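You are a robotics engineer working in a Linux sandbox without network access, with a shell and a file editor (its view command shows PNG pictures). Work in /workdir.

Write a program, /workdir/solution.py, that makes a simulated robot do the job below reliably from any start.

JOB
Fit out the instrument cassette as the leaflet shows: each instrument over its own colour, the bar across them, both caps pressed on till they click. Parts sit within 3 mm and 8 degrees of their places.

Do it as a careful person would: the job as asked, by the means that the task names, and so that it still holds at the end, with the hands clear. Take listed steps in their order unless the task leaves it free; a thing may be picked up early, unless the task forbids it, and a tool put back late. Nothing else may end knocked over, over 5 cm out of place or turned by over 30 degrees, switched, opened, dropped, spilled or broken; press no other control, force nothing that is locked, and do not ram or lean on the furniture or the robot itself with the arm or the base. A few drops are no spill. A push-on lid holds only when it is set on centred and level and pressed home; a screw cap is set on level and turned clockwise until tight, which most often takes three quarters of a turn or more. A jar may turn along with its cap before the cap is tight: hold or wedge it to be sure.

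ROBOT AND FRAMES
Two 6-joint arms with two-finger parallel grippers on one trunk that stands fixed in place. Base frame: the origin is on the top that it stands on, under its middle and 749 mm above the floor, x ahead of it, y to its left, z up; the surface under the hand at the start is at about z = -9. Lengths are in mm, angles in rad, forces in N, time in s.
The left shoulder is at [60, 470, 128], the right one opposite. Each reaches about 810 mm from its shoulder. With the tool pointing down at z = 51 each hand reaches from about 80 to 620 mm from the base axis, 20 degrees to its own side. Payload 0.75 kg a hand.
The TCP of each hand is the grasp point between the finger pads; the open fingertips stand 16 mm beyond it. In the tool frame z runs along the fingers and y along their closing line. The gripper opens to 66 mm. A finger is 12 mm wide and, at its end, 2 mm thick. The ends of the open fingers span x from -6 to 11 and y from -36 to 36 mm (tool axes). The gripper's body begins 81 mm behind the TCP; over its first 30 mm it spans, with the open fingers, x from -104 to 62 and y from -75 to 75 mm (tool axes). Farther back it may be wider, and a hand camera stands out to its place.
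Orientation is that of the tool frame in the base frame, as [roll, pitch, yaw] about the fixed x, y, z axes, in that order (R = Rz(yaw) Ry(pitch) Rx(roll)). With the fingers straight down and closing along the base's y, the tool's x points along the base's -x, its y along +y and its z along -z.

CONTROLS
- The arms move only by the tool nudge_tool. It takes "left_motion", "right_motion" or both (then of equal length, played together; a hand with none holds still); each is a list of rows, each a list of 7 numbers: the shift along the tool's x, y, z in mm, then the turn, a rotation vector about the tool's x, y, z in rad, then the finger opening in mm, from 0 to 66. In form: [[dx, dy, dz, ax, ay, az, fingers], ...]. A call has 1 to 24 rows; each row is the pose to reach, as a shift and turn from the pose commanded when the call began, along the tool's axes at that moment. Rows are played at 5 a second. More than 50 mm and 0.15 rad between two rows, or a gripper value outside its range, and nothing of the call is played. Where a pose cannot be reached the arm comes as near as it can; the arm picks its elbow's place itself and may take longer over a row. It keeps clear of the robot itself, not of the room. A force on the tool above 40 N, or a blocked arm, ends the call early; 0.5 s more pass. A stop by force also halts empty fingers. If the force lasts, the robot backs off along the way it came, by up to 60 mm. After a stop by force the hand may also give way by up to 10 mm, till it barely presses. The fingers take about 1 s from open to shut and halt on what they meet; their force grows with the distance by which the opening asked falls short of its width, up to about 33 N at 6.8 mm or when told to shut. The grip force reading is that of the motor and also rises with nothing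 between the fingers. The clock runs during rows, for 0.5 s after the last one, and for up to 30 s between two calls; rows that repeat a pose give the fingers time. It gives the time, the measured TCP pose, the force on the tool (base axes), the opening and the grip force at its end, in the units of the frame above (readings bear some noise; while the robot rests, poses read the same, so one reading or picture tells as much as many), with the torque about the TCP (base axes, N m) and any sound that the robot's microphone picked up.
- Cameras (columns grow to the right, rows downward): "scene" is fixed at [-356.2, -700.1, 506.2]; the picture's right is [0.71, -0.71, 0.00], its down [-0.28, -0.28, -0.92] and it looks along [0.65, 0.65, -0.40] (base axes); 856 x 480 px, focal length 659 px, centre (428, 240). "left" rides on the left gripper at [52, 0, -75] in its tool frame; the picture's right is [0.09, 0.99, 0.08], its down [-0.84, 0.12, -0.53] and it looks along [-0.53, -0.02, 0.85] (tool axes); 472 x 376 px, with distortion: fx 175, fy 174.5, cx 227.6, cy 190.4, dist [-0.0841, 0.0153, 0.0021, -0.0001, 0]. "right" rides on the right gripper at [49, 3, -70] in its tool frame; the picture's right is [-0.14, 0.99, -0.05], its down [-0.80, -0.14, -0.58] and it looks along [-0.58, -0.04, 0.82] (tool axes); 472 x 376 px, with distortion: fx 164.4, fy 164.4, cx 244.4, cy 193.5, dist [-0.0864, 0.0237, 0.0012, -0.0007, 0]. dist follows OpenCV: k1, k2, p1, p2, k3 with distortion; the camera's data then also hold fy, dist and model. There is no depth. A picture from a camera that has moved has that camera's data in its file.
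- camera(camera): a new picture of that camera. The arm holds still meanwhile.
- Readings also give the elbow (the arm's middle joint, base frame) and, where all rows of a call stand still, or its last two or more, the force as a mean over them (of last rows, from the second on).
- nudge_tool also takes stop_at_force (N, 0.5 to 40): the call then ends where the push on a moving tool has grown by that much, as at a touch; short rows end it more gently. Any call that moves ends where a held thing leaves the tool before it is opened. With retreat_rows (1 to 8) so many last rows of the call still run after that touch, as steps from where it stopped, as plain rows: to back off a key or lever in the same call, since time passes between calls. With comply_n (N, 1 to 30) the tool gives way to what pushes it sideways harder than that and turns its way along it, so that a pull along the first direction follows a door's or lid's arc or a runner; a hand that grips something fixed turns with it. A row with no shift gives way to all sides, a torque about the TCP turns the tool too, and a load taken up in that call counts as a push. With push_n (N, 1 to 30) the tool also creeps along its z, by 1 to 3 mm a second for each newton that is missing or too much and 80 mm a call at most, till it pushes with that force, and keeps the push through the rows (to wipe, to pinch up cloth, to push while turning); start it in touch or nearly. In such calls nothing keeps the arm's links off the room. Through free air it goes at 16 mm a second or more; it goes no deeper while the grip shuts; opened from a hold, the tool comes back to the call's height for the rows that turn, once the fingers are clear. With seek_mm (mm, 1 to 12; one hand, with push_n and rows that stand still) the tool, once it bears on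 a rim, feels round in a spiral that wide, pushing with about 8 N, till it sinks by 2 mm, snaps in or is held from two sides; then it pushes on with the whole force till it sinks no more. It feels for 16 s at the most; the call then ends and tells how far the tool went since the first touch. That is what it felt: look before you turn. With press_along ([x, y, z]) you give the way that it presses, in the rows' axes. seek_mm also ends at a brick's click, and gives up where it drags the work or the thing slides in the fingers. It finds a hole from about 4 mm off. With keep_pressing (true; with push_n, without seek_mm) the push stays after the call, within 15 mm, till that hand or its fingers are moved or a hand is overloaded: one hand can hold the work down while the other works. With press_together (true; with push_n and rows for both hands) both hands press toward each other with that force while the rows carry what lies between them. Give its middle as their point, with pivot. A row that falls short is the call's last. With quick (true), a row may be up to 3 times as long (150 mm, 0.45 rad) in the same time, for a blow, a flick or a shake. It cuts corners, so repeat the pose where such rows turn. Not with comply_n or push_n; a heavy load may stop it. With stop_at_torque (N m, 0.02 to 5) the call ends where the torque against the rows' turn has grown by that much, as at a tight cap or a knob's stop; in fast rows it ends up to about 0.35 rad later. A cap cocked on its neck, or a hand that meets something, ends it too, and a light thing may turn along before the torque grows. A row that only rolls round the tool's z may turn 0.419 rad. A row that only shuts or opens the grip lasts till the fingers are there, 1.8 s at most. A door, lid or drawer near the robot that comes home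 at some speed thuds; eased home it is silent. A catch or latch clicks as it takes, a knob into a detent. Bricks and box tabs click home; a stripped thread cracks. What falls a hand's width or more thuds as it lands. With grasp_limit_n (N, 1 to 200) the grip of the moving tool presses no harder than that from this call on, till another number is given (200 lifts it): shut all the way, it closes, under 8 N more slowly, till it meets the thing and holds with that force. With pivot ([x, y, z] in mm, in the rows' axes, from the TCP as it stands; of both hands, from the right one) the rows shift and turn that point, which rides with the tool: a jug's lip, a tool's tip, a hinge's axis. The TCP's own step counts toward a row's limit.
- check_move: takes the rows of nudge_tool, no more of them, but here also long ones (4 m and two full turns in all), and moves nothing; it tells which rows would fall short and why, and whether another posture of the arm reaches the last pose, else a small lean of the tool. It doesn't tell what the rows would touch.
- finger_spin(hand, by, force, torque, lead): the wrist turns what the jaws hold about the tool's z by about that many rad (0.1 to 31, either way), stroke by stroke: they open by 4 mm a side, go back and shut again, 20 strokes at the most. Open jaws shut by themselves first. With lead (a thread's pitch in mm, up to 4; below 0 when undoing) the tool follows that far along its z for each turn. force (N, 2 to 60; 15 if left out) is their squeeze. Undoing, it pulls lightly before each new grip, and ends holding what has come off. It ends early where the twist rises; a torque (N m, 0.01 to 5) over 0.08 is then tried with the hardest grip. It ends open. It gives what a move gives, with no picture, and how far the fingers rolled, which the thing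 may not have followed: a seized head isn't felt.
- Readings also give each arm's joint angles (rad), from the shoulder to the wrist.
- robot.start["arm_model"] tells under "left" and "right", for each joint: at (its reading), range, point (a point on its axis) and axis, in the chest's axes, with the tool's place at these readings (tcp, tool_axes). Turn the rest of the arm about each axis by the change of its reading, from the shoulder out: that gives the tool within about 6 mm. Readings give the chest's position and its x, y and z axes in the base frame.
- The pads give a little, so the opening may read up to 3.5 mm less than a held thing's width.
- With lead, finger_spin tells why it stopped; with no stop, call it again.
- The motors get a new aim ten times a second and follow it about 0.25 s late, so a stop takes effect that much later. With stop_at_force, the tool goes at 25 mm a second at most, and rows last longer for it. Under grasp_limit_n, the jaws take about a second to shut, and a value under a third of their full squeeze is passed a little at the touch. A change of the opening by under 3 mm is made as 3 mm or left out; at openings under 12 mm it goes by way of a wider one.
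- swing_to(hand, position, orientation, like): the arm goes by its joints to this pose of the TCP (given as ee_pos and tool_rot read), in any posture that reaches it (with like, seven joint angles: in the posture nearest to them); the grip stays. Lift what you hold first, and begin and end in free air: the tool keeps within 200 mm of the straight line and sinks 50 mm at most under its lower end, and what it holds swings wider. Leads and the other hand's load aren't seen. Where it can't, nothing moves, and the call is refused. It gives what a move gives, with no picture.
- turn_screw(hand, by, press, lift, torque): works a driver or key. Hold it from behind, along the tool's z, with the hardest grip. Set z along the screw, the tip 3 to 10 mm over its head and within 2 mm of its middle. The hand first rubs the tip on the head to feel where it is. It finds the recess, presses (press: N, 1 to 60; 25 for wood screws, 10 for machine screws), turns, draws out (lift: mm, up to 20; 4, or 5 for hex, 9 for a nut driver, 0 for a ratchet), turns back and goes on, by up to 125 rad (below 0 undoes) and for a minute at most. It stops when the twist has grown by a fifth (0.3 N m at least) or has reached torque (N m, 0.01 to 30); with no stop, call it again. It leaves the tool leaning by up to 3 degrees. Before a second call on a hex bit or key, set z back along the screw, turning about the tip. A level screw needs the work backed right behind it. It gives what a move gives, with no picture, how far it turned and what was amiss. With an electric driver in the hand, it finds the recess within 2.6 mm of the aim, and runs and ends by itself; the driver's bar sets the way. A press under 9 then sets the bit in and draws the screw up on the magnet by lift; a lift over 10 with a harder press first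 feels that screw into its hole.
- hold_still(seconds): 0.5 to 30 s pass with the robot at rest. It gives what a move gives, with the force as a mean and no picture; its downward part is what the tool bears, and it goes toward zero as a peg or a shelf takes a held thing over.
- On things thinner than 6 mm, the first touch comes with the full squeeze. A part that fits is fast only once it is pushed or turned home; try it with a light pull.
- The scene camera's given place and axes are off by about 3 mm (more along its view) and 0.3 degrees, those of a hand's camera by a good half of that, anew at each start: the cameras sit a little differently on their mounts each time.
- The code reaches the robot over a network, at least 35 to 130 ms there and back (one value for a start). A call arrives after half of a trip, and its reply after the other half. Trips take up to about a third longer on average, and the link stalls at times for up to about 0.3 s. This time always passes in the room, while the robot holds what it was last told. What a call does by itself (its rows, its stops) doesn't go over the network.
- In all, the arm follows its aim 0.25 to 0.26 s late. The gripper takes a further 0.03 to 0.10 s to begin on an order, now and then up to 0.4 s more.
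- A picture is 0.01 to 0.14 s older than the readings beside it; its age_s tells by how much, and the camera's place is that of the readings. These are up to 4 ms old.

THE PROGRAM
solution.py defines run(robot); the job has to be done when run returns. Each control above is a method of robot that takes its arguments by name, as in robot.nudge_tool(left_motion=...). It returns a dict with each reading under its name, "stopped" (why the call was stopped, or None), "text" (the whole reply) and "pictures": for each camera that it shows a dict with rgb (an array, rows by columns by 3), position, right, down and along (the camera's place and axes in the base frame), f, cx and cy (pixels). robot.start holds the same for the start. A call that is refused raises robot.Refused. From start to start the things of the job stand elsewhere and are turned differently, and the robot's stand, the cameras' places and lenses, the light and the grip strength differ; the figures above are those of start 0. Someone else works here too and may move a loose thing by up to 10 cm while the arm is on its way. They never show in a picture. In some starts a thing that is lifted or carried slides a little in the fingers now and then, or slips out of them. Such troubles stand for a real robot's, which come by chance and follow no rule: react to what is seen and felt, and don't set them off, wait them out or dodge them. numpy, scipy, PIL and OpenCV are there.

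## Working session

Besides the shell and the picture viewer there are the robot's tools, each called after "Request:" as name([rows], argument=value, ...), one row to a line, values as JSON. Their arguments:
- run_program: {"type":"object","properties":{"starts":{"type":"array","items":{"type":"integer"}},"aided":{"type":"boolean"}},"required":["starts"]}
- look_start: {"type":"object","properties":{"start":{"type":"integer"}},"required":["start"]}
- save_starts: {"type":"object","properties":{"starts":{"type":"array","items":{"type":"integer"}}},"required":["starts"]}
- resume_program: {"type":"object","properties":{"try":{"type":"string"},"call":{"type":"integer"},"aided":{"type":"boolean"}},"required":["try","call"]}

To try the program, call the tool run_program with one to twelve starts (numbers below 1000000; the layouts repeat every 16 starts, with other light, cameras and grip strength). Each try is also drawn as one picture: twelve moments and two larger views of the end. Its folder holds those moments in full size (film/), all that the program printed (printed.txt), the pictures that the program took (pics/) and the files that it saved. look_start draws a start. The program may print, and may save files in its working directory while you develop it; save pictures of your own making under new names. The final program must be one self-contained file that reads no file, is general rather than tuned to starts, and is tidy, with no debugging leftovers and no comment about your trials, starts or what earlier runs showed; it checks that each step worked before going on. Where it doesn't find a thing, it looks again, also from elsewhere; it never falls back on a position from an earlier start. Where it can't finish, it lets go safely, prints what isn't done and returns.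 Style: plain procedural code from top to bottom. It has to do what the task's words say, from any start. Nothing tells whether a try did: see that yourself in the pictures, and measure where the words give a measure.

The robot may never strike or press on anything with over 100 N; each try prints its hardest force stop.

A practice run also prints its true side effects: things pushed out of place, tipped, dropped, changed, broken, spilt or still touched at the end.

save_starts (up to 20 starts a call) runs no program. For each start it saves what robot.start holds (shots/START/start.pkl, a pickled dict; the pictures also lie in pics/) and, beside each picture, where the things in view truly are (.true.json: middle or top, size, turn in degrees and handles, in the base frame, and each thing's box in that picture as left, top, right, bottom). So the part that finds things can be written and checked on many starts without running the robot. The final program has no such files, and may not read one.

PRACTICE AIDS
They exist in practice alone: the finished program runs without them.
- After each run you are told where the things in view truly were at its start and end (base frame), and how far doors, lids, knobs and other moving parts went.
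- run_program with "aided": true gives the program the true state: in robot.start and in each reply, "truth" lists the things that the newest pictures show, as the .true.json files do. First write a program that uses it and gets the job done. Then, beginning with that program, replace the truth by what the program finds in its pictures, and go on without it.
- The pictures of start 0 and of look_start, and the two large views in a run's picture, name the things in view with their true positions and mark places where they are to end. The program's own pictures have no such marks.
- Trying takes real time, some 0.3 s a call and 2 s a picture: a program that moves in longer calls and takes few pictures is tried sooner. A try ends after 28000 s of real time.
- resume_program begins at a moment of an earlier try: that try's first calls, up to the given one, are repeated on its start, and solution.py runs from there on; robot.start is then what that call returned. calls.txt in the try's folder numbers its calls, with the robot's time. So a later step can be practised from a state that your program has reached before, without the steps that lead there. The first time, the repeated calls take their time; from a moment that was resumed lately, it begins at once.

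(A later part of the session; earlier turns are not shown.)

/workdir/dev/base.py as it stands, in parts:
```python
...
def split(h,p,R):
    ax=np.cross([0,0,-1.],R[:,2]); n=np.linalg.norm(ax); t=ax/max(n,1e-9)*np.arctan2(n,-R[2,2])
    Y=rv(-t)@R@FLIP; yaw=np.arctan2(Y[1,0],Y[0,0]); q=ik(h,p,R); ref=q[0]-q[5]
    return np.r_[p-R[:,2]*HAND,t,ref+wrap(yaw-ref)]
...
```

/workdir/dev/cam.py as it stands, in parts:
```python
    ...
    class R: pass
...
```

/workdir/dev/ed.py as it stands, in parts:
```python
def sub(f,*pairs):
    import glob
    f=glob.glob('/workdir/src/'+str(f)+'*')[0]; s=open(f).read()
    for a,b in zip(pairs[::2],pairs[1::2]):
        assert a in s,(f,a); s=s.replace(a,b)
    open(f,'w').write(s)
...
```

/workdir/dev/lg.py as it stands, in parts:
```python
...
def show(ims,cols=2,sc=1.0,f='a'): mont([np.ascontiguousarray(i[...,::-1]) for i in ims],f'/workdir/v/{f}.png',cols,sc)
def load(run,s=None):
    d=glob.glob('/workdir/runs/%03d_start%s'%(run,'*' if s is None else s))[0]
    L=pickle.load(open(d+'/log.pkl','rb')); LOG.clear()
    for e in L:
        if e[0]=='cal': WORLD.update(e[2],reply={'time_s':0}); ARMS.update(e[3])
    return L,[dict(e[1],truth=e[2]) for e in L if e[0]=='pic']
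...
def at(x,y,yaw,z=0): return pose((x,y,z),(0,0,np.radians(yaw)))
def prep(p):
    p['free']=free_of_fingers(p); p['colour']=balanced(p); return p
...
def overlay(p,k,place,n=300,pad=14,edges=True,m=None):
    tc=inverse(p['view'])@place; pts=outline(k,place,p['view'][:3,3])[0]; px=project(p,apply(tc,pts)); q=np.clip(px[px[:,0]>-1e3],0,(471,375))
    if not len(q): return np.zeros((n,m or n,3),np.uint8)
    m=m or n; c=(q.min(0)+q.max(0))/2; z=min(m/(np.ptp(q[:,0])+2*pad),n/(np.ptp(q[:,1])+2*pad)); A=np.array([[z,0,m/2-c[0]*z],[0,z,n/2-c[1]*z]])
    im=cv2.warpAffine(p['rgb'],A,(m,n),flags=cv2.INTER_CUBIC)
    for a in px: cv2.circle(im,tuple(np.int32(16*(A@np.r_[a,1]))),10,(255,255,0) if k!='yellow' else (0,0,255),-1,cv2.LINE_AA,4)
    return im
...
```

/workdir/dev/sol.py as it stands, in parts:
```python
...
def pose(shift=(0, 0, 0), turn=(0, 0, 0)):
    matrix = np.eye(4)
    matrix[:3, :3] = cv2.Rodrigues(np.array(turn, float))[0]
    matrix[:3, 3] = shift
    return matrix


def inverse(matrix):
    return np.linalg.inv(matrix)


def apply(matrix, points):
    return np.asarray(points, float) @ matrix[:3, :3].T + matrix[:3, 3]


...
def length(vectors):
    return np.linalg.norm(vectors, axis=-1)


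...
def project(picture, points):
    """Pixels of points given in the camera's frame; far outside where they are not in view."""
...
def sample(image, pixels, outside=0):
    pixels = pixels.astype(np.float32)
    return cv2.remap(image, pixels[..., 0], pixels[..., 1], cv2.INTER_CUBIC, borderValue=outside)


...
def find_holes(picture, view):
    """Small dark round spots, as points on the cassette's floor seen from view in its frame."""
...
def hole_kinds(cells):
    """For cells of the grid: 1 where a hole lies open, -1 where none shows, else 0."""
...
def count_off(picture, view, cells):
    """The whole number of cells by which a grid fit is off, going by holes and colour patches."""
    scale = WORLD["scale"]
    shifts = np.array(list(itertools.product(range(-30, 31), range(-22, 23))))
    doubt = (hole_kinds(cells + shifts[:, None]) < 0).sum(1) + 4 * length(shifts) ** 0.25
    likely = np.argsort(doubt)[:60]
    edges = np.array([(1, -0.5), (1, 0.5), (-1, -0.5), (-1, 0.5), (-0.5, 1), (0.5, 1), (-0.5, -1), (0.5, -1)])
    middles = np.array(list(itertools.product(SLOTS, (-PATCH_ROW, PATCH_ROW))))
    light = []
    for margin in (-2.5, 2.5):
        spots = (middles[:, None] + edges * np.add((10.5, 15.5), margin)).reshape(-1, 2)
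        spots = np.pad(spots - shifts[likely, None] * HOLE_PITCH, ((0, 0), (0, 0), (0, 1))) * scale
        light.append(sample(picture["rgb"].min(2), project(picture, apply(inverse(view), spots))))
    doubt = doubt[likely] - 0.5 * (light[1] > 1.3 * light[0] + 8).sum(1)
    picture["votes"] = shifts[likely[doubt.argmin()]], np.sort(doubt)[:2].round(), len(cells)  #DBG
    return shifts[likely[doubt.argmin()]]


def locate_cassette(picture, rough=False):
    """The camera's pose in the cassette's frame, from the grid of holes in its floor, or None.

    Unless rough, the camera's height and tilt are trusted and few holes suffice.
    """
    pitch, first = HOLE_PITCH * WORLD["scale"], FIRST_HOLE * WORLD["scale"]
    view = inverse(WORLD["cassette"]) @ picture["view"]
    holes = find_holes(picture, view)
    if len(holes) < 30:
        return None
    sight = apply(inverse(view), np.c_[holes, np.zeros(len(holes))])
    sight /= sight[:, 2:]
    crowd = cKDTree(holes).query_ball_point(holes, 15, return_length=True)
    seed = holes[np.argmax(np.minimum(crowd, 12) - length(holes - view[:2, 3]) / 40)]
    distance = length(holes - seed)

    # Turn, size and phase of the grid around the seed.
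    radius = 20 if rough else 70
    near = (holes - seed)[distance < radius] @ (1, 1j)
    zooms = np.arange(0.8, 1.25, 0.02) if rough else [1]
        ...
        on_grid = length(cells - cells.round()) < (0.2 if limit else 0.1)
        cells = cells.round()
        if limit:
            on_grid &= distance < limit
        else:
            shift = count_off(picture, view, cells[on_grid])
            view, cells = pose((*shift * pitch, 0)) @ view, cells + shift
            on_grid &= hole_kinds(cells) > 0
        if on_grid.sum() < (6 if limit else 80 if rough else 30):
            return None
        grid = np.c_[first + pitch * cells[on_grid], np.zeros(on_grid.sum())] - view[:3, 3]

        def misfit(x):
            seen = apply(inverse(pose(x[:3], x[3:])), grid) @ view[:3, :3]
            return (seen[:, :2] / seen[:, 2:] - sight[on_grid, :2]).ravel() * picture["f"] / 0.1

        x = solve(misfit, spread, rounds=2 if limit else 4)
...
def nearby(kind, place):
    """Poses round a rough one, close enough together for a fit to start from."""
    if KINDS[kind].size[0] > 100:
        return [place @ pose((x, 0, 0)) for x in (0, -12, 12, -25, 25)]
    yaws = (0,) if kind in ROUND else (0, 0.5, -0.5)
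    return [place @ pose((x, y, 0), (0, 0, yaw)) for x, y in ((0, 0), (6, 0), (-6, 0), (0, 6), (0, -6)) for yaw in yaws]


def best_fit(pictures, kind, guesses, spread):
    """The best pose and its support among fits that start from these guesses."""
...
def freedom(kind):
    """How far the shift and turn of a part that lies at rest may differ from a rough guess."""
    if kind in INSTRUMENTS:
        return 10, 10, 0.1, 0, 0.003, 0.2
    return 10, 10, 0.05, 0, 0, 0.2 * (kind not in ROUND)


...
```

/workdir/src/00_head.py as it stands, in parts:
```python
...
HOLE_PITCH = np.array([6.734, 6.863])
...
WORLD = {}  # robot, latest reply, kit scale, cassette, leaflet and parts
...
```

```bash
cd /workdir && cat src/70_handle.py src/80_start.py src/90_run.py; cat dev/ed.py; cat build.py
```

```text
# ---------------------------------------------------------------- handling

def in_cassette(shift, yaw=0.0):
    return pose(np.multiply(shift, WORLD["scale"]), (0, 0, yaw))


def occupied(parts):
    return fixtures() + [cassette_box((296, 186, 23))] + [extent(part["kind"], part["place"], 3) for part in parts]


def survey(parts):
    """Look over the whole table with both hands and note where these parts lie."""
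    pictures = []
    for hand, side in SIDES.items():
        stations = [(300, 400, -1.9 if side > 0 else 2.9), (220, 230, 3.3), (220, 130, 2.6),
                    (320, 120, 0), (420, 270, 0), (440, 380, -0.5 if side > 0 else 0)]
        for x, y, yaw in stations:
            follow(hand, [drawn_in(hand, pointing_down((x, y * side, 230), -yaw * side))], WIDE_OPEN)
            pictures.append(look(hand))
        park(hand)
        pictures.append(look(hand))
    others = [part for part in WORLD["parts"] if not any(part is p for p in parts)]
    found = spot_parts(pictures, [part["kind"] for part in parts], (10, -560), (720, 720), occupied(others))
    for part in parts:
        part["place"] = None
    for kind, place in found:
        next(part for part in parts if part["kind"] == kind and part["place"] is None)["place"] = place
    WORLD["parts"] = others + [part for part in parts if part["place"] is not None]


def track_cassette(picture):
    """Update the cassette's pose, and that of all in it, from a picture; whether it showed."""
    view = locate_cassette(picture)
    if view is not None:
        seen = picture["view"] @ inverse(view)
        note("cassette", picture["id"], picture["votes"], picture["fit"], (inverse(WORLD["cassette"]) @ seen)[:3, 3], 1000 * turn_of(inverse(WORLD["cassette"]) @ seen))  #DBG
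        WORLD["cassette"] = seen
        for part in WORLD["parts"]:
            if "seat" in part:
                part["place"] = seen @ part["seat"]
    else: note("no cassette", picture["id"])  #DBG
    return view is not None


def take_turn(hand):
    """Get the other hand out of the way."""
    if WORLD.get("working", hand) != hand:
        other = WORLD["working"]
        travel(other, pointing_down((320, 370 * SIDES[other], 210)))
        park(other)
    WORLD["working"] = hand


def look_over(part, hand, tool):
    """Measure a loose part from above, and follow it if it has been moved."""
    kind, others = part["kind"], [other for other in WORLD["parts"] if other is not part]
    for _ in range(3):
        travel(hand, overlook(hand, part, tool), WIDE_OPEN)
        picture, before = look(hand), part["place"]
        middle, reach = before[:2, 3], 130 + KINDS[kind].size[0] / 2
        place, support = best_fit([picture], kind, nearby(kind, before), freedom(kind))
        if support < 0.7:
            found = spot_parts([picture], [kind], middle - reach, middle + reach, occupied(others))
            if not found:
                raise Setback(f"the {kind} is not where it was")
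            place = found[0][1]
        elif kind in INSTRUMENTS:
            place = right_way_round([picture], kind, place)
        part["place"] = min(turned_copies(kind, place), key=lambda copy: length(turn_of(inverse(copy) @ before)))
        change = part["place"] @ inverse(before)
        note("over", picture["id"], (inverse(before) @ place)[:3, 3], support)  #DBG
        LOG.append(("fit", picture["id"], kind, place, "over"))  #DBG
        if length(place[:3, 3] - before[:3, 3]) < 15 and abs(yaw_of(change)) < 0.3:
            break
        tool = change @ tool


def side_views(part, hand, tool):
    """Two pictures of a part, from either side of a tool pose over it."""
    above, pictures = overlook(hand, part, tool), []
    for way in np.outer((-1, 1), above[:3, 1] * (1, 1, 0)):
        stands = [drawn_in(hand, pose(shift * way) @ above) for shift in (100, 70, 40, 0)]
        travel(hand, max(stands, key=lambda stand: clearance(hand, stand, WIDE_OPEN)), WIDE_OPEN)
        pictures.append(look(hand))
    return pictures


def measure_held(hand, gain):
    """Measure how the part sits in the fingers, if that raises its support by gain; return the picture."""
    load, picture = ARMS[hand]["load"], look(hand)
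    kind, tool = load["part"]["kind"], picture["tool"]
    unmasked = dict(picture, free=np.pad(np.ones(np.subtract(picture["free"].shape, 6), np.float32), 3))
    unmasked["free"][int(picture["cy"] + 0.6 * picture["fy"]):] = 0
    spread = 1, 0.3, 1, 0.03 * (kind not in INSTRUMENTS), 0.025, 0.015 * (kind not in ROUND)
    before = fit_part([unmasked], kind, tool @ load["held"], np.zeros(6), (1,))[1]
    place, support = fit_part([unmasked], kind, tool @ load["held"], spread, (3, 1.5, 1), tool @ pose((0, 0, TCP_TO_TIP - 2)))
    note("held", picture["id"], WORLD["edges"][1][:6] * (1, 1, 1, 1000, 1000, 1000), float(before), support)  #DBG
    if support > max(before + gain, 0.4):
        note("changed")  #DBG
        load["held"] = inverse(tool) @ place
    LOG.append(("fit", picture["id"], kind, tool @ load["held"], "held"))  #DBG
    return picture


def pick_up(part, plan):
    """Grip a part as planned and lift it."""
    hand, kind, width = plan["hand"], part["kind"], plan["width"]
    approach = inverse(part["place"]) @ plan["pick"]
    hover = extent(kind, part["place"])[:, 2].max() + 14 - tips_of(plan["pick"])[2]
    travel(hand, raised(plan["pick"], hover + 35))
    follow(hand, [raised(plan["pick"], hover)], width + PICK_GAP)
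    picture = look(hand)
    place, support = fit_part([picture], kind, part["place"], freedom(kind))
    note("near", picture["id"], (inverse(part["place"]) @ place)[:3, 3], support)  #DBG
    LOG.append(("fit", picture["id"], kind, place, "near"))  #DBG
    if support < 0.35:
        raise Setback(f"the {kind} has moved")
    part["place"], pick = place, place @ approach
    settle(hand, raised(pick, hover - 12), 2.5)
    if settle(hand, pick, 1.8)[2] > 4.5:
        raise Setback(f"the fingers did not get round the {kind}")
    set_fingers(hand, 0)
    note("grip", WORLD["reply"][hand + "_gripper_width"], width, (inverse(pick) @ tool_pose(hand))[:3, 3])  #DBG

    # The fingers have drawn the part onto their middle and squared it up.
    held = inverse(plan["grip"])
    if not plan["askew"]:
        miss = inverse(tool_pose(hand)) @ pick
        held = pose(miss[:3, 3] * (1, 0, 1), turn_of(miss) * (0, 1, 0)) @ held
    ARMS[hand]["load"] = {"part": part, "width": width, "held": held}
    if not holds(hand):
        raise Setback(f"the fingers missed the {kind}")
    follow(hand, [raised(pick, height) for height in (15, CARRY_HEIGHT - place[2, 3])], step=20, free=False)
    measure_held(hand, gain=-0.1)


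def entry_height(kind):
    """How far above its seat a part first meets what guides it there."""
    heights = {"comb": RAIL_TOP, "bar": POST_TOP - BAR_SEAT, "cap": POST_TOP - CAP_SEAT}
    return heights.get(kind, 11 if kind in INSTRUMENTS else RIM_TOP) * WORLD["scale"]


def over_seat(hand, seat, height, offset=(0, 0)):
    """The tool pose that has the held part this high over a seat in the cassette."""
    return WORLD["cassette"] @ seat @ pose((*offset, height)) @ inverse(ARMS[hand]["load"]["held"])


def seat_miss(hand, seat):
    """How far the two ends of the held part are from their places in a seat."""
    load = ARMS[hand]["load"]
    ends = keel(load["part"]["kind"])[[0, -1]]
    return apply(inverse(WORLD["cassette"] @ seat) @ tool_pose(hand) @ load["held"], ends) - ends


def line_up(hand):
    """Measure the held part and the cassette in one picture; return how far the cassette has moved."""
    before = cassette_box((288, 179, 0))
    if not track_cassette(measure_held(hand, gain=0.12)):
        raise Setback("the cassette is not where it was")
    return length(cassette_box((288, 179, 0)) - before).max()


def lower_into(hand, seat):
    """Set the held part down on its seat, again and again with a better aim till it goes in."""
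    kind = ARMS[hand]["load"]["part"]["kind"]
    entry, aim = entry_height(kind), np.zeros(2)
    for attempt in range(16):
        follow(hand, [over_seat(hand, seat, entry + 8, aim)], step=20, free=attempt == 0)
        if attempt % 2 == 0 and line_up(hand) > 10:
            raise Setback("the cassette has moved")
        search = 0.5 * max(attempt - 3, 0) ** 0.5 * np.array([np.cos(2.4 * attempt), np.sin(2.4 * attempt)])
        follow(hand, [over_seat(hand, seat, height, aim + search) for height in (entry + 3, entry - 8)], step=6, free=False)
        miss = seat_miss(hand, seat)
        note("hop", attempt, aim + search, miss.ravel(), np.array(WORLD["reply"][hand + "_force"]))  #DBG
        aim = np.clip(aim - 0.4 * (miss.mean(0)[:2] - search), -3, 3)
        if miss[:, 2].mean() > entry - 3:
            continue
        if kind != "cap":
            follow(hand, [over_seat(hand, seat, -3, aim + search)], step=6, free=False)
        if KINDS[kind].size[0] > 100:
            line_up(hand)
        miss = seat_miss(hand, seat)
        note("down", miss.ravel(), np.array(WORLD["reply"][hand + "_force"]))  #DBG
        if miss[:, 2].max() < min(entry - 2, 6) and (kind not in INSTRUMENTS or abs(miss[0, 0]) < 1.3):
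            return aim + search
    raise Setback(f"the {kind} does not go into its place")


def press_till_click(hand):
    """Press straight down, ever harder, till a click is heard; whether it was."""
    start, clicked = tool_pose(hand), False
    for depth in range(6, 34, 3):
        follow(hand, [raised(start, -depth)], step=4, free=False)
        clicked, sunk = WORLD["reply"].get("heard") == "snap", start[2, 3] - tool_pose(hand)[2, 3]
        note("press", depth, (tool_pose(hand) - start)[:3, 3], np.array(WORLD["reply"][hand + "_force"]))  #DBG
        if clicked or sunk > 9 or WORLD["reply"][hand + "_force"][2] > 33:
            break
    relax(hand)
    return clicked


def put_in(hand, seat):
    """Carry the held part to its seat in the cassette, set it in, let go and see that it sits."""
    load = ARMS[hand]["load"]
    part, kind = load["part"], load["part"]["kind"]
    for _ in range(3):
        travel(hand, over_seat(hand, seat, CARRY_HEIGHT - seat[2, 3]))
        if line_up(hand) < 5:
            break
    aim = lower_into(hand, seat)
    if kind == "cap":
        part["clicked"] = press_till_click(hand)
    tool = over_seat(hand, seat, 0, aim)
    ARMS[hand]["load"] = None
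    part["place"], part["seat"] = WORLD["cassette"] @ seat, seat
    set_fingers(hand, load["width"] + RELEASE_GAP)
    follow(hand, [raised(tool, height) for height in (15, 60)], step=20)
    pictures = side_views(part, hand, tool)
    for picture in pictures:
        view = locate_cassette(picture)
        if view is not None:
            picture["view"] = WORLD["cassette"] @ view
        else: note("no cassette", picture["id"])  #DBG
    floor = entry_height(kind) if seat[2, 3] < 1 else -1
    size = KINDS[kind].size
    place, support = fit_part(pictures, kind, part["place"], (3, 3, 4, 0.02 * (kind not in INSTRUMENTS), 0.03, 0.05 * (kind not in ROUND)), frame=raised(part["place"], 0.8 * size[2]), floor=floor)
    LOG.extend(("fit", picture["id"], kind, place, "check") for picture in pictures)  #DBG
    note("check", picture["id"], WORLD["edges"][1][:6] * (1, 1, 1, 1000, 1000, 1000), support)  #DBG


def wake(robot):
    """Set up the state from the first readings and clear the middle of the table."""
    WORLD.clear()
    WORLD.update(robot=robot, table=-5.0, scale=1.0,
                 cassette=pose((340, 50, FLOOR_HEIGHT), (0, 0, -np.pi / 2)))
    for hand in SIDES:
        ARMS[hand] = {"opening": WIDE_OPEN, "load": None, "lag": JOINT_LAG.copy(), "errors": 0 * ARM_ERRORS}
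    take_readings(robot.start, restart=True)
    for hand, arm in ARMS.items():
        tool = forward_kinematics(hand, arm["joints"])
        arm["mount"] = inverse(tool) @ stated_pose(robot.start["pictures"][hand])
    for hand in SIDES:
        park(hand)


def work(robot):
    wake(robot)
    colours = slot_colours(calibrate())
    WORLD["leaflets"] = find_leaflets(np.vstack([look_ahead(hand) for hand in SIDES]))
    steps = [("comb", in_cassette((SLOTS[3], y, 0))) for y in (COMB_ROW, -COMB_ROW)]
    steps += [(kind, in_cassette((x, 0, INSTRUMENT_SEAT), np.pi / 2)) for kind, x in zip(colours, SLOTS)]
    steps += [(kind, in_cassette(pocket)) for kind, pocket in POCKETS.items()]
    steps += [("bar", in_cassette((SLOTS[3], 0, BAR_SEAT)))]
    steps += [("cap", in_cassette((x, 0, CAP_SEAT))) for x in POSTS]
    WORLD["parts"] = []
    survey([{"kind": kind} for kind, _ in steps])
    WORLD["rails"] = rack_rails(WORLD["parts"])
    tops = [np.subtract(corner[:2], (80, 60)) for wedge in WORLD["leaflets"] for corner in wedge[2::4]]
    WORLD["indoors"] = np.array([part["place"][:2, 3] for part in WORLD["parts"]] + [SHOULDER[:2] + 50] + tops)
    for kind, seat in steps:
        for attempt in range(2):
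            note("====", kind)  #DBG
            plans = []
            for part in WORLD["parts"]:
                if part["kind"] == kind and "seat" not in part:
                    note_obstacles(part)
                    plans.append((plan_move(part, [WORLD["cassette"] @ seat]), part))
            plans = [p for p in plans if p[0]]
            if not plans:
                print("skip", kind); break
            plan, part = min(plans, key=lambda p: p[0]["cost"]); hand = plan["hand"]
            note_obstacles(part)
            try:
                take_turn(hand)
                look_over(part, hand, plan["pick"])
                plan = plan_move(part, [WORLD["cassette"] @ seat], [hand])
                if not plan: raise Setback("no plan")
                note("plan", hand, plan["cost"], plan["grip"][:3, 3], plan["grip"][:3, 2], plan["grip"][:3, 0])  #DBG
                pick_up(part, plan)
                put_in(hand, inverse(WORLD["cassette"]) @ plan["target"])
                break
            except Setback as trouble:
                print(round(WORLD["reply"]["time_s"]), kind, str(trouble)[:100]); note("SETBACK", trouble)
                ARMS[hand]["load"] = None
                look(hand)
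                set_fingers(hand, plan["width"] + 10 if plan else 66)
                follow(hand, [drawn_in(hand, raised(tool_pose(hand), 150 - tool_pose(hand)[2, 3]))]); set_fingers(hand, 66); look(hand)
                side_views({"kind": kind, "place": pose(tool_pose(hand)[:3, 3] * (1, 1, 0))}, hand, tool_pose(hand))
                park(hand)
                survey([p for p in WORLD["parts"] if "seat" not in p])
    take_turn("right")
    take_turn("left")


def run(robot):
    t0 = time.process_time()  #DBG
    try:  #DBG
        work(robot)
    except Exception:  #DBG
        print(traceback.format_exc()[-300:])  #DBG
    note("cpu", time.process_time() - t0)  #DBG
    pickle.dump(LOG, open("log.pkl", "wb"))  #DBG
    open("notes.txt", "w").write("".join("%.0f %s\n" % e[1:] for e in LOG if e[0] == "note"))  #DBG
def sub(f,*pairs):
    import glob
    f=glob.glob('/workdir/src/'+str(f)+'*')[0]; s=open(f).read()
    for a,b in zip(pairs[::2],pairs[1::2]):
        assert a in s,(f,a); s=s.replace(a,b)
    open(f,'w').write(s)
def redef(name,text):
    import glob,re
    for f in glob.glob('/workdir/src/[0-9]*.py'):
        s=open(f).read(); m=re.search(r'^def %s\(.*?(?=^\S|\Z)'%name,s[:],re.S|re.M)
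        if m:
            m=re.compile(r'^def %s\(.*?\n(?=\S|\Z)'%name,re.S|re.M).search(s)
            open(f,'w').write(s[:m.start()]+(text.strip('\n')+'\n\n\n' if text else '')+s[m.end():]); return
    assert 0,name
import glob,sys,re
s=''.join(open(f).read() for f in sorted(glob.glob('/workdir/src/[0-9]*.py')))
open('/workdir/dev/sol.py','w').write(s)
if 'final' in sys.argv:
    s=''.join(l for l in s.splitlines(True) if '#DBG' not in l); s=re.sub(r'\n{4,}','\n\n\n',s).rstrip()+'\n'
open('/workdir/solution.py','w').write(s)
```

```bash
cd /workdir && ls; ls dev; for f in lg.py sm.py pv.py fits.py n.sh d1.py lay.py; do echo "--- $f"; cat dev/$f; done; ls tries | head -80 2>/dev/null
```

```text
build.py
dev
pics
runs
shots
solution.py
src
start0
v
a1.py
a10.py
a11.py
a12.py
a13.py
a2.py
a3.py
a4.py
a5.py
a6.py
a7.py
a8.py
a9.py
b1.py
b2.py
b3.py
b4.py
base.py
c0.py
c1.py
c2.py
c3.py
c4.py
c5.py
c6.py
c7.py
c8.py
c9.py
cal.pkl
cal2.pkl
cal3.pkl
cam.py
d1.py
d2.py
d3.py
d4.py
d5.py
d6.py
e1.py
e2.py
e3.py
e4.py
e5.py
ed.py
fits.py
kin.py
lay.py
lg.py
mont.py
mosaic.npy
n.sh
p6.pkl
plot.py
pv.py
sm.py
sol.py
survey_snip.txt
--- lg.py
import pickle,time,glob,sys,numpy as np,cv2
sys.path.insert(0,'/workdir/dev')
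import sol
from sol import *
from mont import mont
np.set_printoptions(precision=2,suppress=True,linewidth=170)
def show(ims,cols=2,sc=1.0,f='a'): mont([np.ascontiguousarray(i[...,::-1]) for i in ims],f'/workdir/v/{f}.png',cols,sc)
def load(run,s=None):
    d=glob.glob('/workdir/runs/%03d_start%s'%(run,'*' if s is None else s))[0]
    L=pickle.load(open(d+'/log.pkl','rb')); LOG.clear()
    for e in L:
        if e[0]=='cal': WORLD.update(e[2],reply={'time_s':0}); ARMS.update(e[3])
    return L,[dict(e[1],truth=e[2]) for e in L if e[0]=='pic']
def notes():
    for e in LOG:
        if e[0]=='note': print(e[2])
    LOG.clear()
from cam import ruler
def plane(p,F,x0,x1,y0,y1,res,step=10,gain=1,gamma=1):
    X,Y=np.meshgrid(np.arange(x0,x1,res),np.arange(y1,y0,-res))
    im=sample(p['rgb'],project(p,apply(inverse(p['view'])@F,np.dstack([X,Y,0*X]))))
    im=np.clip((im/255.)**gamma*255*gain,0,255).astype(np.uint8)
    return ruler(im,x0,y1,res,step) if step else im
def old6():
    load(11); from cam import pics
    P=pics('006_start0')
    for k,p in enumerate(P):
        h=p['hand']=p['name']; p['joints']=inverse_kinematics(h,stated_pose(p)@inverse(ARMS[h]['mount'])); p['view']=camera_pose(p,ARMS[h]['errors'],WORLD['table']); p['tool']=tool_pose(h,p['joints']); p['width']=p['read'][h+'_gripper_width']; p['id']=k
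    return P
SIDE=np.array([[1,0,0,0],[0,0,-1,0],[0,1,0,0],[0,0,0,1.]])
def at(x,y,yaw,z=0): return pose((x,y,z),(0,0,np.radians(yaw)))
def prep(p):
    p['free']=free_of_fingers(p); p['colour']=balanced(p); return p
def truth(P): return list({(t['name'],round(t['centre'][0]/5),round(t['centre'][1]/5)):t for p in P for t in p['truth'] or []}.values())
def edge(p):
    im=p['rgb'].copy(); m=p['free'].astype(np.uint8); im[m!=cv2.dilate(m,np.ones((3,3)))]=(255,0,0); return im
SURV=[(10,0),(12,1),(12,3),(12,4),(12,9),(12,10),(12,11),(12,12),(12,14)]
def overlay(p,k,place,n=300,pad=14,edges=True,m=None):
    tc=inverse(p['view'])@place; pts=outline(k,place,p['view'][:3,3])[0]; px=project(p,apply(tc,pts)); q=np.clip(px[px[:,0]>-1e3],0,(471,375))
    if not len(q): return np.zeros((n,m or n,3),np.uint8)
    m=m or n; c=(q.min(0)+q.max(0))/2; z=min(m/(np.ptp(q[:,0])+2*pad),n/(np.ptp(q[:,1])+2*pad)); A=np.array([[z,0,m/2-c[0]*z],[0,z,n/2-c[1]*z]])
    im=cv2.warpAffine(p['rgb'],A,(m,n),flags=cv2.INTER_CUBIC)
    for a in px: cv2.circle(im,tuple(np.int32(16*(A@np.r_[a,1]))),10,(255,255,0) if k!='yellow' else (0,0,255),-1,cv2.LINE_AA,4)
    return im
def label(im,t): cv2.putText(im,t,(3,14),0,.45,(255,255,255),1,cv2.LINE_AA); return im
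--- sm.py
# sm.py run starts... : one line per attempt
import sys,re,glob
ALL='all' in sys.argv
for s in [a for a in sys.argv[2:] if a!='all'] or sorted(int(d.split('start')[1]) for d in glob.glob('/workdir/runs/%03d_*'%int(sys.argv[1]))):
    T=open('/workdir/runs/%03d_start%s/notes.txt'%(int(sys.argv[1]),s)).read(); print('start',s,T.strip().split('\n')[-1])
    for B in T.split('==== ')[1:]:
        N=[(l.split()+['',''])[1:] for l in B.replace('[',' ').replace(']',' ').split('\n')[1:]]; G=lambda k:[n[1:-2] for n in N if n[0]==k]
        f=lambda v:'%d'%round(100*float(v))
        o=[B.split('\n')[0][:4].ljust(4),(B.split('\n')+['',''])[1].split(' ')[0]]
        o+=[p[0][0]+'%.1f'%float(p[1]) for p in G('plan')]+['o'+f(n[-1]) for n in G('over')]+['n'+f(n[-1]) for n in G('near')]
        H=G('held')
        if H: o+=['h'+f(H[0][-1])+'-'+f(min(float(h[-1]) for h in H)),'ch%d'%len(G('changed'))]
        if G('hop'): o+=['hops%d'%len(G('hop'))]+['d%.0f/%.0f'%(float(d[2]),float(d[5])) for d in G('down')]
        o+=['P%s:%.0fN'%(p[0],float(p[-1])) for p in G('press')[-1:]]+[h[0] for h in G('heard')]
        o+=['C%s %s s%s'%(c[0],' '.join(['%.1f'%float(v) for v in c[1:4]]+['%.0f'%float(v) for v in c[4:7]]),f(c[7])) for c in G('check')]
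        o+=['NOCAS']*len(G('no'))+['!'+' '.join(n)[:70] for n in G('SETBACK')]
        C=G('check'); fine=C and len(G('hop'))<3 and float(C[-1][7])>.58 and max(abs(float(v)) for v in C[-1][1:4])<1.55 and not G('no') and not G('SETBACK') and min([float(n[-1]) for n in G('over')+G('near')]+[1])>.7 and ('cap' not in o[0] or G('heard'))
        if ALL or not fine: print(' '.join(o))
--- pv.py
from lg import *
# pv.py cols scale run:start:id|tTIME ...
ims=[]; C={}
for a in sys.argv[3:]:
    r,s,*I=a.split(':')
    L,P=load(int(r),s); t=0; T={}
    for e in L:
        if e[0]=='move': t=e[4]['time_s']
        if e[0]=='pic': T[e[1]['id']]=t
    for i in I:
        i=min(T,key=lambda k:abs(T[k]-float(i[1:]))) if i[0]=='t' else int(i)
        ims.append(label(P[i]['rgb'].copy(),'s%s #%d t%d'%(s,i,T[i])))
show(ims,int(sys.argv[1]),float(sys.argv[2]))
--- fits.py
from lg import *
# usage: fits.py run start size cols filter...   (filter: kind, stage or picture id)
L,P=load(int(sys.argv[1]),sys.argv[2]); n,cols=int(sys.argv[3]),int(sys.argv[4]); F=sys.argv[5:]; P={p['id']:p for p in P}; ims=[]
for e in L:
    if e[0]=='fit' and (not F or any(all(t in (e[2].split()[0],e[4],str(e[1])) for t in f.split('+')) for f in F)):
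        p=P[e[1]]; p=dict(p,rgb=np.clip(p['rgb']*(140/np.median(p['rgb'][:220])),0,255).astype(np.uint8))
        ims.append(label(overlay(p,e[2],e[3],n,pad=25),'%d %s %s'%(e[1],e[2],e[4])))
show(ims,cols)
--- n.sh
# n.sh run start from-regex to-regex [drop-regex]
sed -n "/$3/,/$4/p" /workdir/runs/$(printf %03d $1)_start$2/notes.txt | sed -E 's/\(array.*\]\), ([0-9]+)\) \[np.int64\(([0-9]+)\)\]/n\2/; s/ +/ /g; s/\[ /[/g; s/ \]/]/g' | grep -Ev "${5:-^$}" | cut -c1-160
--- d1.py
from lg import *
import lay
from c3 import kind
CAS={1:(310,95,-84),2:(308,115,-84),11:(381,73,-92),15:(350,80,-90)}
def seats(k):
    if k=='comb': return [((SLOTS[3],s*COMB_ROW,0),0) for s in (1,-1)]
    if k in INSTRUMENTS: return [((SLOTS[INSTRUMENTS.index(k)],0,INSTRUMENT_SEAT),np.pi/2)]
    if k=='bar': return [((SLOTS[3],0,BAR_SEAT),0)]
    if k=='cap': return [((x,0,CAP_SEAT),0) for x in POSTS]
    return [(POCKETS[k],0)]
def setup(s):
    r=dict((b,a) for a,b in SURV).get(s); T=lay.layout(s); w=[]
    if r:
        L,P=load(r,s); T=list({(t['name'],round(t['centre'][0]/9),round(t['centre'][1]/9)):t for t in T+truth(P)}.values()); w=[e for e in L if e[0]=='leaf']; w=w[0][2] if w else []
    else:
        load(12,4); c=[t for t in T if 'cassette' in t['name']]; WORLD['cassette']=at(*c[0]['centre'][:2],c[0]['yaw'],4) if c else at(*CAS[s],4)
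    T=[t for i,t in enumerate(T) if not any(u['name']==t['name'] and length(np.subtract(u['centre'][:2],t['centre'][:2]))<25 for u in T[:i])]
    WORLD['leaflets']=list(w); WORLD['parts']=[dict(kind=kind(t),place=at(*t['centre'][:2],t['yaw']+90*(kind(t) in INSTRUMENTS),RACK_HEIGHT*(kind(t) in INSTRUMENTS))) for t in T if kind(t) in KINDS]
    WORLD['indoors']=np.array([p['place'][:2,3] for p in WORLD['parts']]+[(60,520),(570,0)])
ORDER=['comb',*INSTRUMENTS,'dispenser','bur holder','pot','bar','cap']
if __name__=='__main__':
  for s in map(int,sys.argv[1:]):
    setup(s); o=[]; t0=time.time(); used={}
    for p in sorted(WORLD['parts'],key=lambda p:ORDER.index(p['kind'])):
        k=p['kind']; note_obstacles(p); G=[WORLD['cassette']@pose(np.multiply(a,WORLD['scale']),(0,0,y)) for a,y in seats(k)]
        G=[g for g in G if k not in used or length(g[:3,3]-used[k][:3,3])>5]
        b=plan_move(p,G,ask=False)
        if b: o.append('%s %s%.1f'%(k[:3],b['hand'][0],b['cost'])); p['place']=used[k]=b['target']
        else: o.append(k[:3].upper()+' --'); p['place']=used[k]=G[0]
    print(s,'%.0fs'%(time.time()-t0),' '.join(o),[np.array(w)[[0,4],:2].round().tolist() for w in WORLD['leaflets']])
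--- lay.py
from cam import *
import json
def layout(s):
    D={}
    for k in (s,s+16,s+32):
      for f in glob.glob(f'/workdir/shots/{k}/pics/*.true.json'):
        for t in json.load(open(f))['things']: D[(t['name'],round(t['centre'][0]/4),round(t['centre'][1]/4))]=t
    return list(D.values())
if __name__=='__main__':
  ims=[]
  for s in range(16):
    im=np.full((250,400,3),255,np.uint8); k=0.31; f=lambda p:(int(215-p[1]*k),int(225-p[0]*k))
    L=layout(s)
    for t in sorted(L,key=lambda t:-t['size'][0]*t['size'][1]):
        c=np.array(t['centre'][:2]); R=rz(np.radians(t['yaw']))[:2,:2]; h=np.array(t['size'][:2])/2
        col={'comb':(0,160,160),'cap':(255,0,0),'bar':(0,0,0),'pot':(255,128,0),'holder':(255,0,200),'dispenser':(0,0,255),'cassette':(180,180,180),'rest':(230,200,150)}.get(t['name'].split()[-1],(0,150,0))
        cv2.fillPoly(im,[np.array([f(c+R@(h*a)) for a in((1,1),(1,-1),(-1,-1),(-1,1))])],col)
    for y in(470,-470): cv2.circle(im,f((60,y)),int(585*k),(200,200,255)); cv2.circle(im,f((60,y)),int(70*k),(90,90,90))
    cv2.circle(im,f((0,0)),int(55*k),(90,90,90)); cv2.putText(im,'%d n%d'%(s,len([t for t in L if 'model' not in t['name']])),(3,15),0,.5,(0,0,0)); im[-1]=0; im[:,-1]=0; ims.append(im)
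  show(ims,4)ls: cannot access 'tries': No such file or directory
```

View /workdir/start0/pics/000_scene.png

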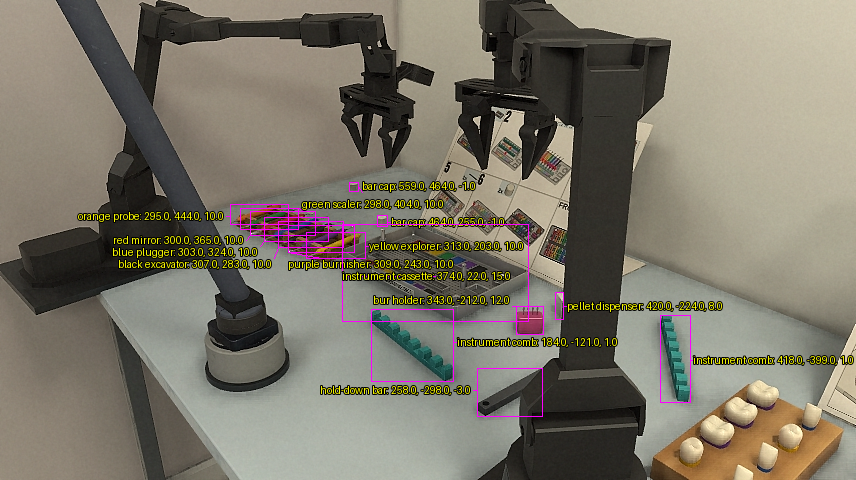

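```bash
cd /workdir && ls runs | tr '\n' ' '; cat dev/c3.py; cat dev/d5.py; python3 build.py; cd dev; python3 pv.py 3 0.9 19:1:43:127 19:4:134 19:7:162:186
```

```text
002_start3 003_start0 004_start0 004_start1 004_start2 004_start3 005_start0 005_start1 005_start2 006_start0 008_start2 008_start4 008_start5 009_start0 009_start2 009_start4 009_start7 010_start0 011_start0 012_start1 012_start10 012_start11 012_start12 012_start14 012_start3 012_start4 012_start9 013_start0 014_start3 014_start6 015_start3 016_start3 017_start3 018_start0 018_start3 019_start1 019_start2 019_start4 019_start5 019_start7 019_start8 from lg import *
import lay
NM={'instrument comb':'comb','hold-down bar':'bar','bar cap':'cap','dappen pot':'pot','pellet dispenser':'dispenser','bur holder':'bur holder'}
def kind(t): return NM.get(t['name'],t['name'].split()[0])
if __name__=='__main__':
  ims=[]
  for r,s in SURV:
    L,P=load(r,s); T=truth(P)+lay.layout(s); S=[prep(p) for p in P[-14:]]
    w=[e for e in L if e[0]=='leaf']; w=w[0][2] if w else [[(x,y,0) for x in(520,800) for y in (-250,170)]]
    t0=time.time()
    F=spot_parts(S,list(KINDS)+['comb','cap'],(10,-560),(720,720),list(w)+[apply(WORLD['cassette'],box((300,190,40)))])
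    print(s,'%.1fs'%(time.time()-t0),len(F),'err',[round(min([length(p[:2,3]-t['centre'][:2]) for t in T if kind(t)==k] or [-1])) for k,p in F])
    N=[e[2].replace('bur ','').split()[1:] for e in LOG if e[0]=='note' and e[2][:4]=='spot']
    print('   ',' | '.join(n[0][:3]+' '+' '.join(a[1:4] if i==0 else a[1:] for i,a in enumerate(n[1:]) if float(a[:4])>.25 or i==0) for n in N[1:]))
from lg import *
from c3 import kind
MID={'comb':10.15,'bar':5.8,'cap':7.7,'pot':16.5,'dispenser':16.3,'bur holder':20.3}
for s in sys.argv[2:]:
    L,P=load(int(sys.argv[1]),s); T0=truth(P[:36]); P={p['id']:p for p in P}; sc=WORLD['scale']
    tz=np.median([t['foot_top_z'] for t in T0 if kind(t) in MID and 'foot_top_z' in t]); out=''; last=None
    for e in L:
        if e[0]=='fit':
            k=e[2]; c=apply(e[3],(0,0,MID.get(k,5.5)*sc)); T=[t for t in P[e[1]]['truth'] if kind(t)==k]
            if e[4]=='over': out+='\n'+k[:4]
            if T:
                t=min(T,key=lambda t:length(c[:2]-t['centre'][:2])); out+=' %s%+.1f'%(e[4][0],c[2]-t['centre'][2]+tz)+('/%.1f:%d'%(np.degrees(np.arccos(e[3][2,2])),t['tilt']) if t['tilt'] else '')
    print(s,sc,tz,WORLD['table'],out)
```

View /workdir/v/a.png

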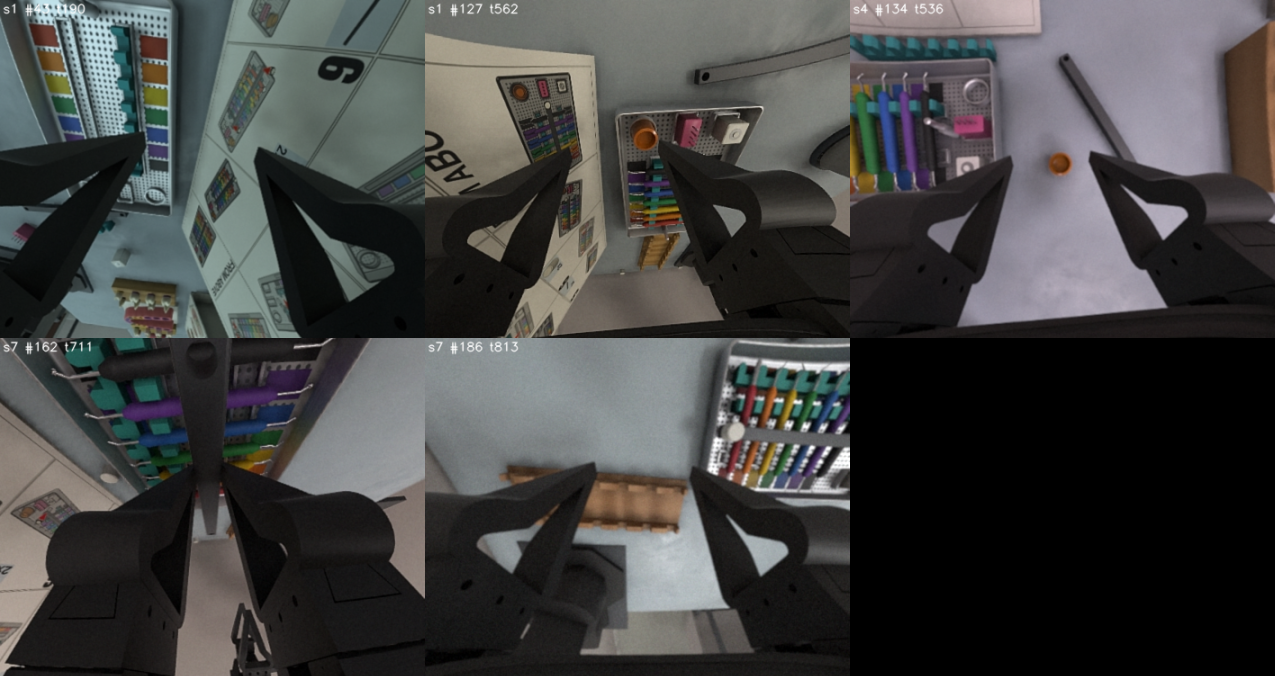

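```bash
cd /workdir && cat > /tmp/e.py <<'E'
import sys; sys.path.insert(0,'/workdir/dev')
from ed import *
sub('40','''    holes = find_holes(picture, view)
    if len(holes) < 30:
        return None
''','''    holes = find_holes(picture, view)
    holes = holes[np.all(abs(holes) < (np.inf if rough else 8 - first), axis=1)]
    if len(holes) < 20:
        return None
''','80 if rough else 30','80 if rough else 20')
E
python3 /tmp/e.py; python3 build.py; cat > dev/f1.py <<'E'
from lg import *
for r,s in [(19,1),(19,2),(19,4),(19,5),(19,7),(19,8)]:
    L,P=load(r,s); o=[]; n=0; cnt=[]
    for e in L:
        if e[0]=='note' and (e[2].startswith('cassette ') or e[2].startswith('no cassette')) and e[1]>120:
            i=int(e[2].replace('no ','').split()[1]); p=prep(P[i]); v=locate_cassette(p); n+=1
            if v is None: o.append('%d:none'%i); continue
            d=inverse(WORLD['cassette'])@p['view']@inverse(v); cnt.append(p['fit'][0])
            if length(d[:2,3])>2.5 or p['fit'][0]<35 or np.diff(p['votes'][1])[0]<4: o.append('%d:%s n%d v%s'%(i,d[:2,3].round(1),p['fit'][0],p['votes'][1]))
    print(r,s,n,np.percentile(cnt,[5,50]),' | '.join(o)[:600])
E
cd dev; time python3 f1.py
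```

```text
19 1 40 [ 52.55 137.  ] 63:[-3.  -0.3] n210 v[-18.   1.] | 64:[-2.8  0.1] n168 v[-16.  -2.] | 65:[-2.8 -0.1] n120 v[-15.  -2.] | 71:[-2.8 -0.3] n240 v[-22.   2.] | 73:[-2.6 -0.4] n136 v[-17.  -0.] | 79:[-2.8 -0.5] n270 v[-21.  13.] | 80:[-2.8 -0.5] n190 v[-16.   0.] | 81:[-2.6 -0.4] n122 v[-12.   2.] | 87:[-2.7 -0.3] n246 v[-20.   8.] | 88:[-2.7 -0.5] n182 v[-16.   2.] | 89:[-2.5 -0.3] n125 v[-14.  -2.] | 95:[-2.6 -0.5] n223 v[-24.   1.] | 96:[-2.6 -0.3] n159 v[-14.   1.] | 97:[-2.5 -0.4] n112 v[-10.   1.] | 103:[-2.6 -0.5] n161 v[-24.   0.] | 104:[-2.6 -0.5] n138 v[-16.   6.] | 105:[-2.6 -0.5] n105 v[-17.   5.]
19 2 47 [ 71.8 165. ] 
19 4 39 [ 76.3 172. ] 134:[4.  0.5] n78 v[-22. -13.] | 138:[4.2 0.1] n178 v[-12.   9.] | 139:[4.3 0.5] n141 v[-4.  7.] | 145:[4.4 0.2] n119 v[-21.  -7.] | 146:[4.1 0.3] n112 v[-16.  -5.] | 147:[4.1 0.5] n100 v[-14.   2.] | 153:[4.3 0.1] n61 v[-5.  2.] | 154:[4.1 0.6] n57 v[-6.  2.] | 160:[10.7 -0.2] n130 v[3. 3.] | 161:[3.9 0.2] n133 v[1. 5.]
19 5 37 [ 72.6 165. ] 134:[1.7 1.8] n164 v[-20.   8.] | 141:[4.1 2.7] n135 v[-10.  -1.] | 142:[3.8 2.7] n79 v[-11.  -4.] | 148:[3.6 2.8] n182 v[-12.  16.] | 149:[3.6 2.8] n158 v[-5. 10.] | 175:[3.7 2.7] n173 v[-19.  -1.] | 176:[3.6 3. ] n144 v[-13.  -2.] | 182:[3.3 3. ] n116 v[-22.  -8.] | 183:[3.5 2.7] n119 v[-20.  -6.] | 184:[3.5 2.6] n107 v[-10.  -1.] | 190:[4.  2.6] n47 v[-11.  -1.] | 191:[3.9 2.5] n46 v[-7.  0.] | 197:[4.4 2.8] n132 v[0. 7.] | 198:[4.3 2.8] n129 v[1. 9.]
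19 7 35 [ 67.8 168. ] 162:none | 186:[2.  0.5] n21 v[-25. -12.]
19 8 32 [ 82.05 192.  ] 
real	0m20.281s
user	0m19.636s
sys	0m0.924s
```

```bash
cd /workdir && cat > /tmp/e.py <<'E'
import sys; sys.path.insert(0,'/workdir/dev')
from ed import *
sub('40','''    doubt = (hole_kinds(cells + shifts[:, None]) < 0).sum(1) + 4 * length(shifts) ** 0.25
''','''    surprise = length((view - inverse(WORLD["cassette"]) @ picture["view"])[:2, 3] + shifts * HOLE_PITCH * scale)
    doubt = (hole_kinds(cells + shifts[:, None]) < 0).sum(1) + 3.5 * np.log(0.5 + np.minimum(surprise, 25))
''')
E
python3 /tmp/e.py; python3 build.py; cat > dev/f1.py <<'E'
from lg import *
for r,s in [(19,1),(19,2),(19,4),(19,5),(19,7),(19,8),(18,0),(18,3),(14,6),(12,9),(12,10),(12,11),(12,12),(12,14)]:
    L,P=load(r,s); o=[]; n=0; cnt=[]; M=[]; C=WORLD['cassette']; cal=[e for e in L if e[0]=='cal'][0][1]; R=[]
    for i,loc in cal[:1]+cal[9:10]+cal[4:5]:
        WORLD['cassette']=pose((340,50,4),(0,0,-np.pi/2)) if i==cal[0][0] else C@pose((9,-12,0))
        p=prep(P[i]); v=locate_cassette(p,True); R.append('none' if v is None else '%.0f/%.0f'%(length(v[:3,3]/WORLD['scale']-loc[:3,3]),np.diff(p['votes'][1])[0]))
    WORLD['cassette']=C
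    for e in L:
        if e[0]=='note' and (e[2].startswith('cassette ') or e[2].startswith('no cassette')) and e[1]>120:
            i=int(e[2].replace('no ','').split()[1]); p=prep(P[i]); v=locate_cassette(p); n+=1
            if v is None: o.append('%d:none'%i); continue
            d=inverse(WORLD['cassette'])@p['view']@inverse(v); cnt.append(p['fit'][0]); WORLD['cassette']=p['view']@inverse(v); M.append(np.diff(p['votes'][1])[0])
            if length(d[:2,3])>2.5 or M[-1]<7: o.append('%d:%s n%d v%s'%(i,d[:2,3].round(1),p['fit'][0],p['votes'][1]))
    print(r,s,R,n,' | '.join(o)[:400])
E
cd dev; time python3 f1.py
```

```text
19 1 ['0/70', '0/36', '0/16'] 40 63:[-2.9 -0.5] n208 v[-14.   6.]
19 2 ['0/68', '0/24', '0/21'] 47 
19 4 ['0/49', '0/31', '0/16'] 39 104:[2.4 1. ] n202 v[-11.  20.] | 160:[-0.1 -0.8] n135 v[0. 4.]
19 5 ['0/39', '0/24', '0/14'] 37 141:[2.6 0.9] n133 v[-10.   2.]
19 7 ['0/34', '0/29', '0/14'] 35 162:none
19 8 ['0/50', '0/32', '0/18'] 32 
18 0 ['0/23', '0/42', '0/16'] 54 193:[-0.5  0.2] n143 v[-3.  3.]
18 3 ['0/47', '0/29', '0/18'] 42 108:[ 0.1 -0.2] n114 v[-10.  -4.] | 133:[2.6 0.4] n192 v[-3. 20.]
14 6 ['0/48', '0/36', '0/13'] 59 149:[1.8 2.2] n62 v[-5.  5.]
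12 9 ['0/19', '0/35', '0/15'] 0 
12 10 ['0/25', '0/35', '0/16'] 0 
12 11 ['0/18', '0/27', '0/19'] 0 
12 12 ['0/61', '0/31', '0/19'] 0 
12 14 ['0/24', '0/21', '0/18'] 0 
real	0m39.203s
user	0m37.106s
sys	0m1.462s
```

```bash
cd /workdir/dev && grep -n "spot" ../runs/019_start8/notes.txt | head -16 | tail -6; cat > f2.py <<'E'
from lg import *
L,P=load(19,8); ims=[]
for i in (22,26,27,28):
    p=prep(P[i]); pl,sup=best_fit([p],'cap',nearby('cap',at(597,368,0)),freedom('cap'))
    px=project(p,apply(inverse(p['view'])@pl,np.array([[(0,0,11),(0,25,0),(-30,0,0),(0,-25,0)]])))
    c=sample(p['colour'],px); print(i,pl[:3,3],sup,cv2.cvtColor(c,cv2.COLOR_RGB2HSV)[0].ravel()); ims.append(overlay(p,'cap',pl,300,pad=50))
show(ims,4)
E
python3 f2.py
```

```text
41:149 spot black 0.85@371,225 0.40@136,-284 0.35@143,-241
43:149 spot pot 0.91@472,-258 0.17@304,-449 0.10@325,-481
44:149 spot dispenser 0.88@264,-265 0.29@249,166 0.12@533,608
45:149 spot cap 0.90@243,167 0.09@713,-294 0.09@714,-274
46:149 spot cap 0.11@586,653 0.09@713,-294 0.09@714,-274
57:237 spot comb 0.95@130,-275 0.68@221,9
22 [597. 368.   0.] 0 [  0.     0.     0.   130.23   0.    -0.07 104.29   0.01   0.91   0.     0.     0.  ]
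26 [603.84 363.96  -0.  ] 0.8443659653015593 [ 42.29   0.08   1.29 199.64   0.08   0.9  205.9    0.07   0.96 208.71   0.08   0.91]
27 [603.79 363.73  -0.  ] 0.8056933703441247 [ 59.04   0.01   1.23 210.66   0.16   0.95 213.11   0.15   1.   208.8    0.13   0.81]
28 [604.17 363.78  -0.  ] 0.7892221773977459 [ 31.04   0.15   1.15 153.96   0.01   0.77 163.57   0.01   0.85 275.06   0.01   0.85]
```

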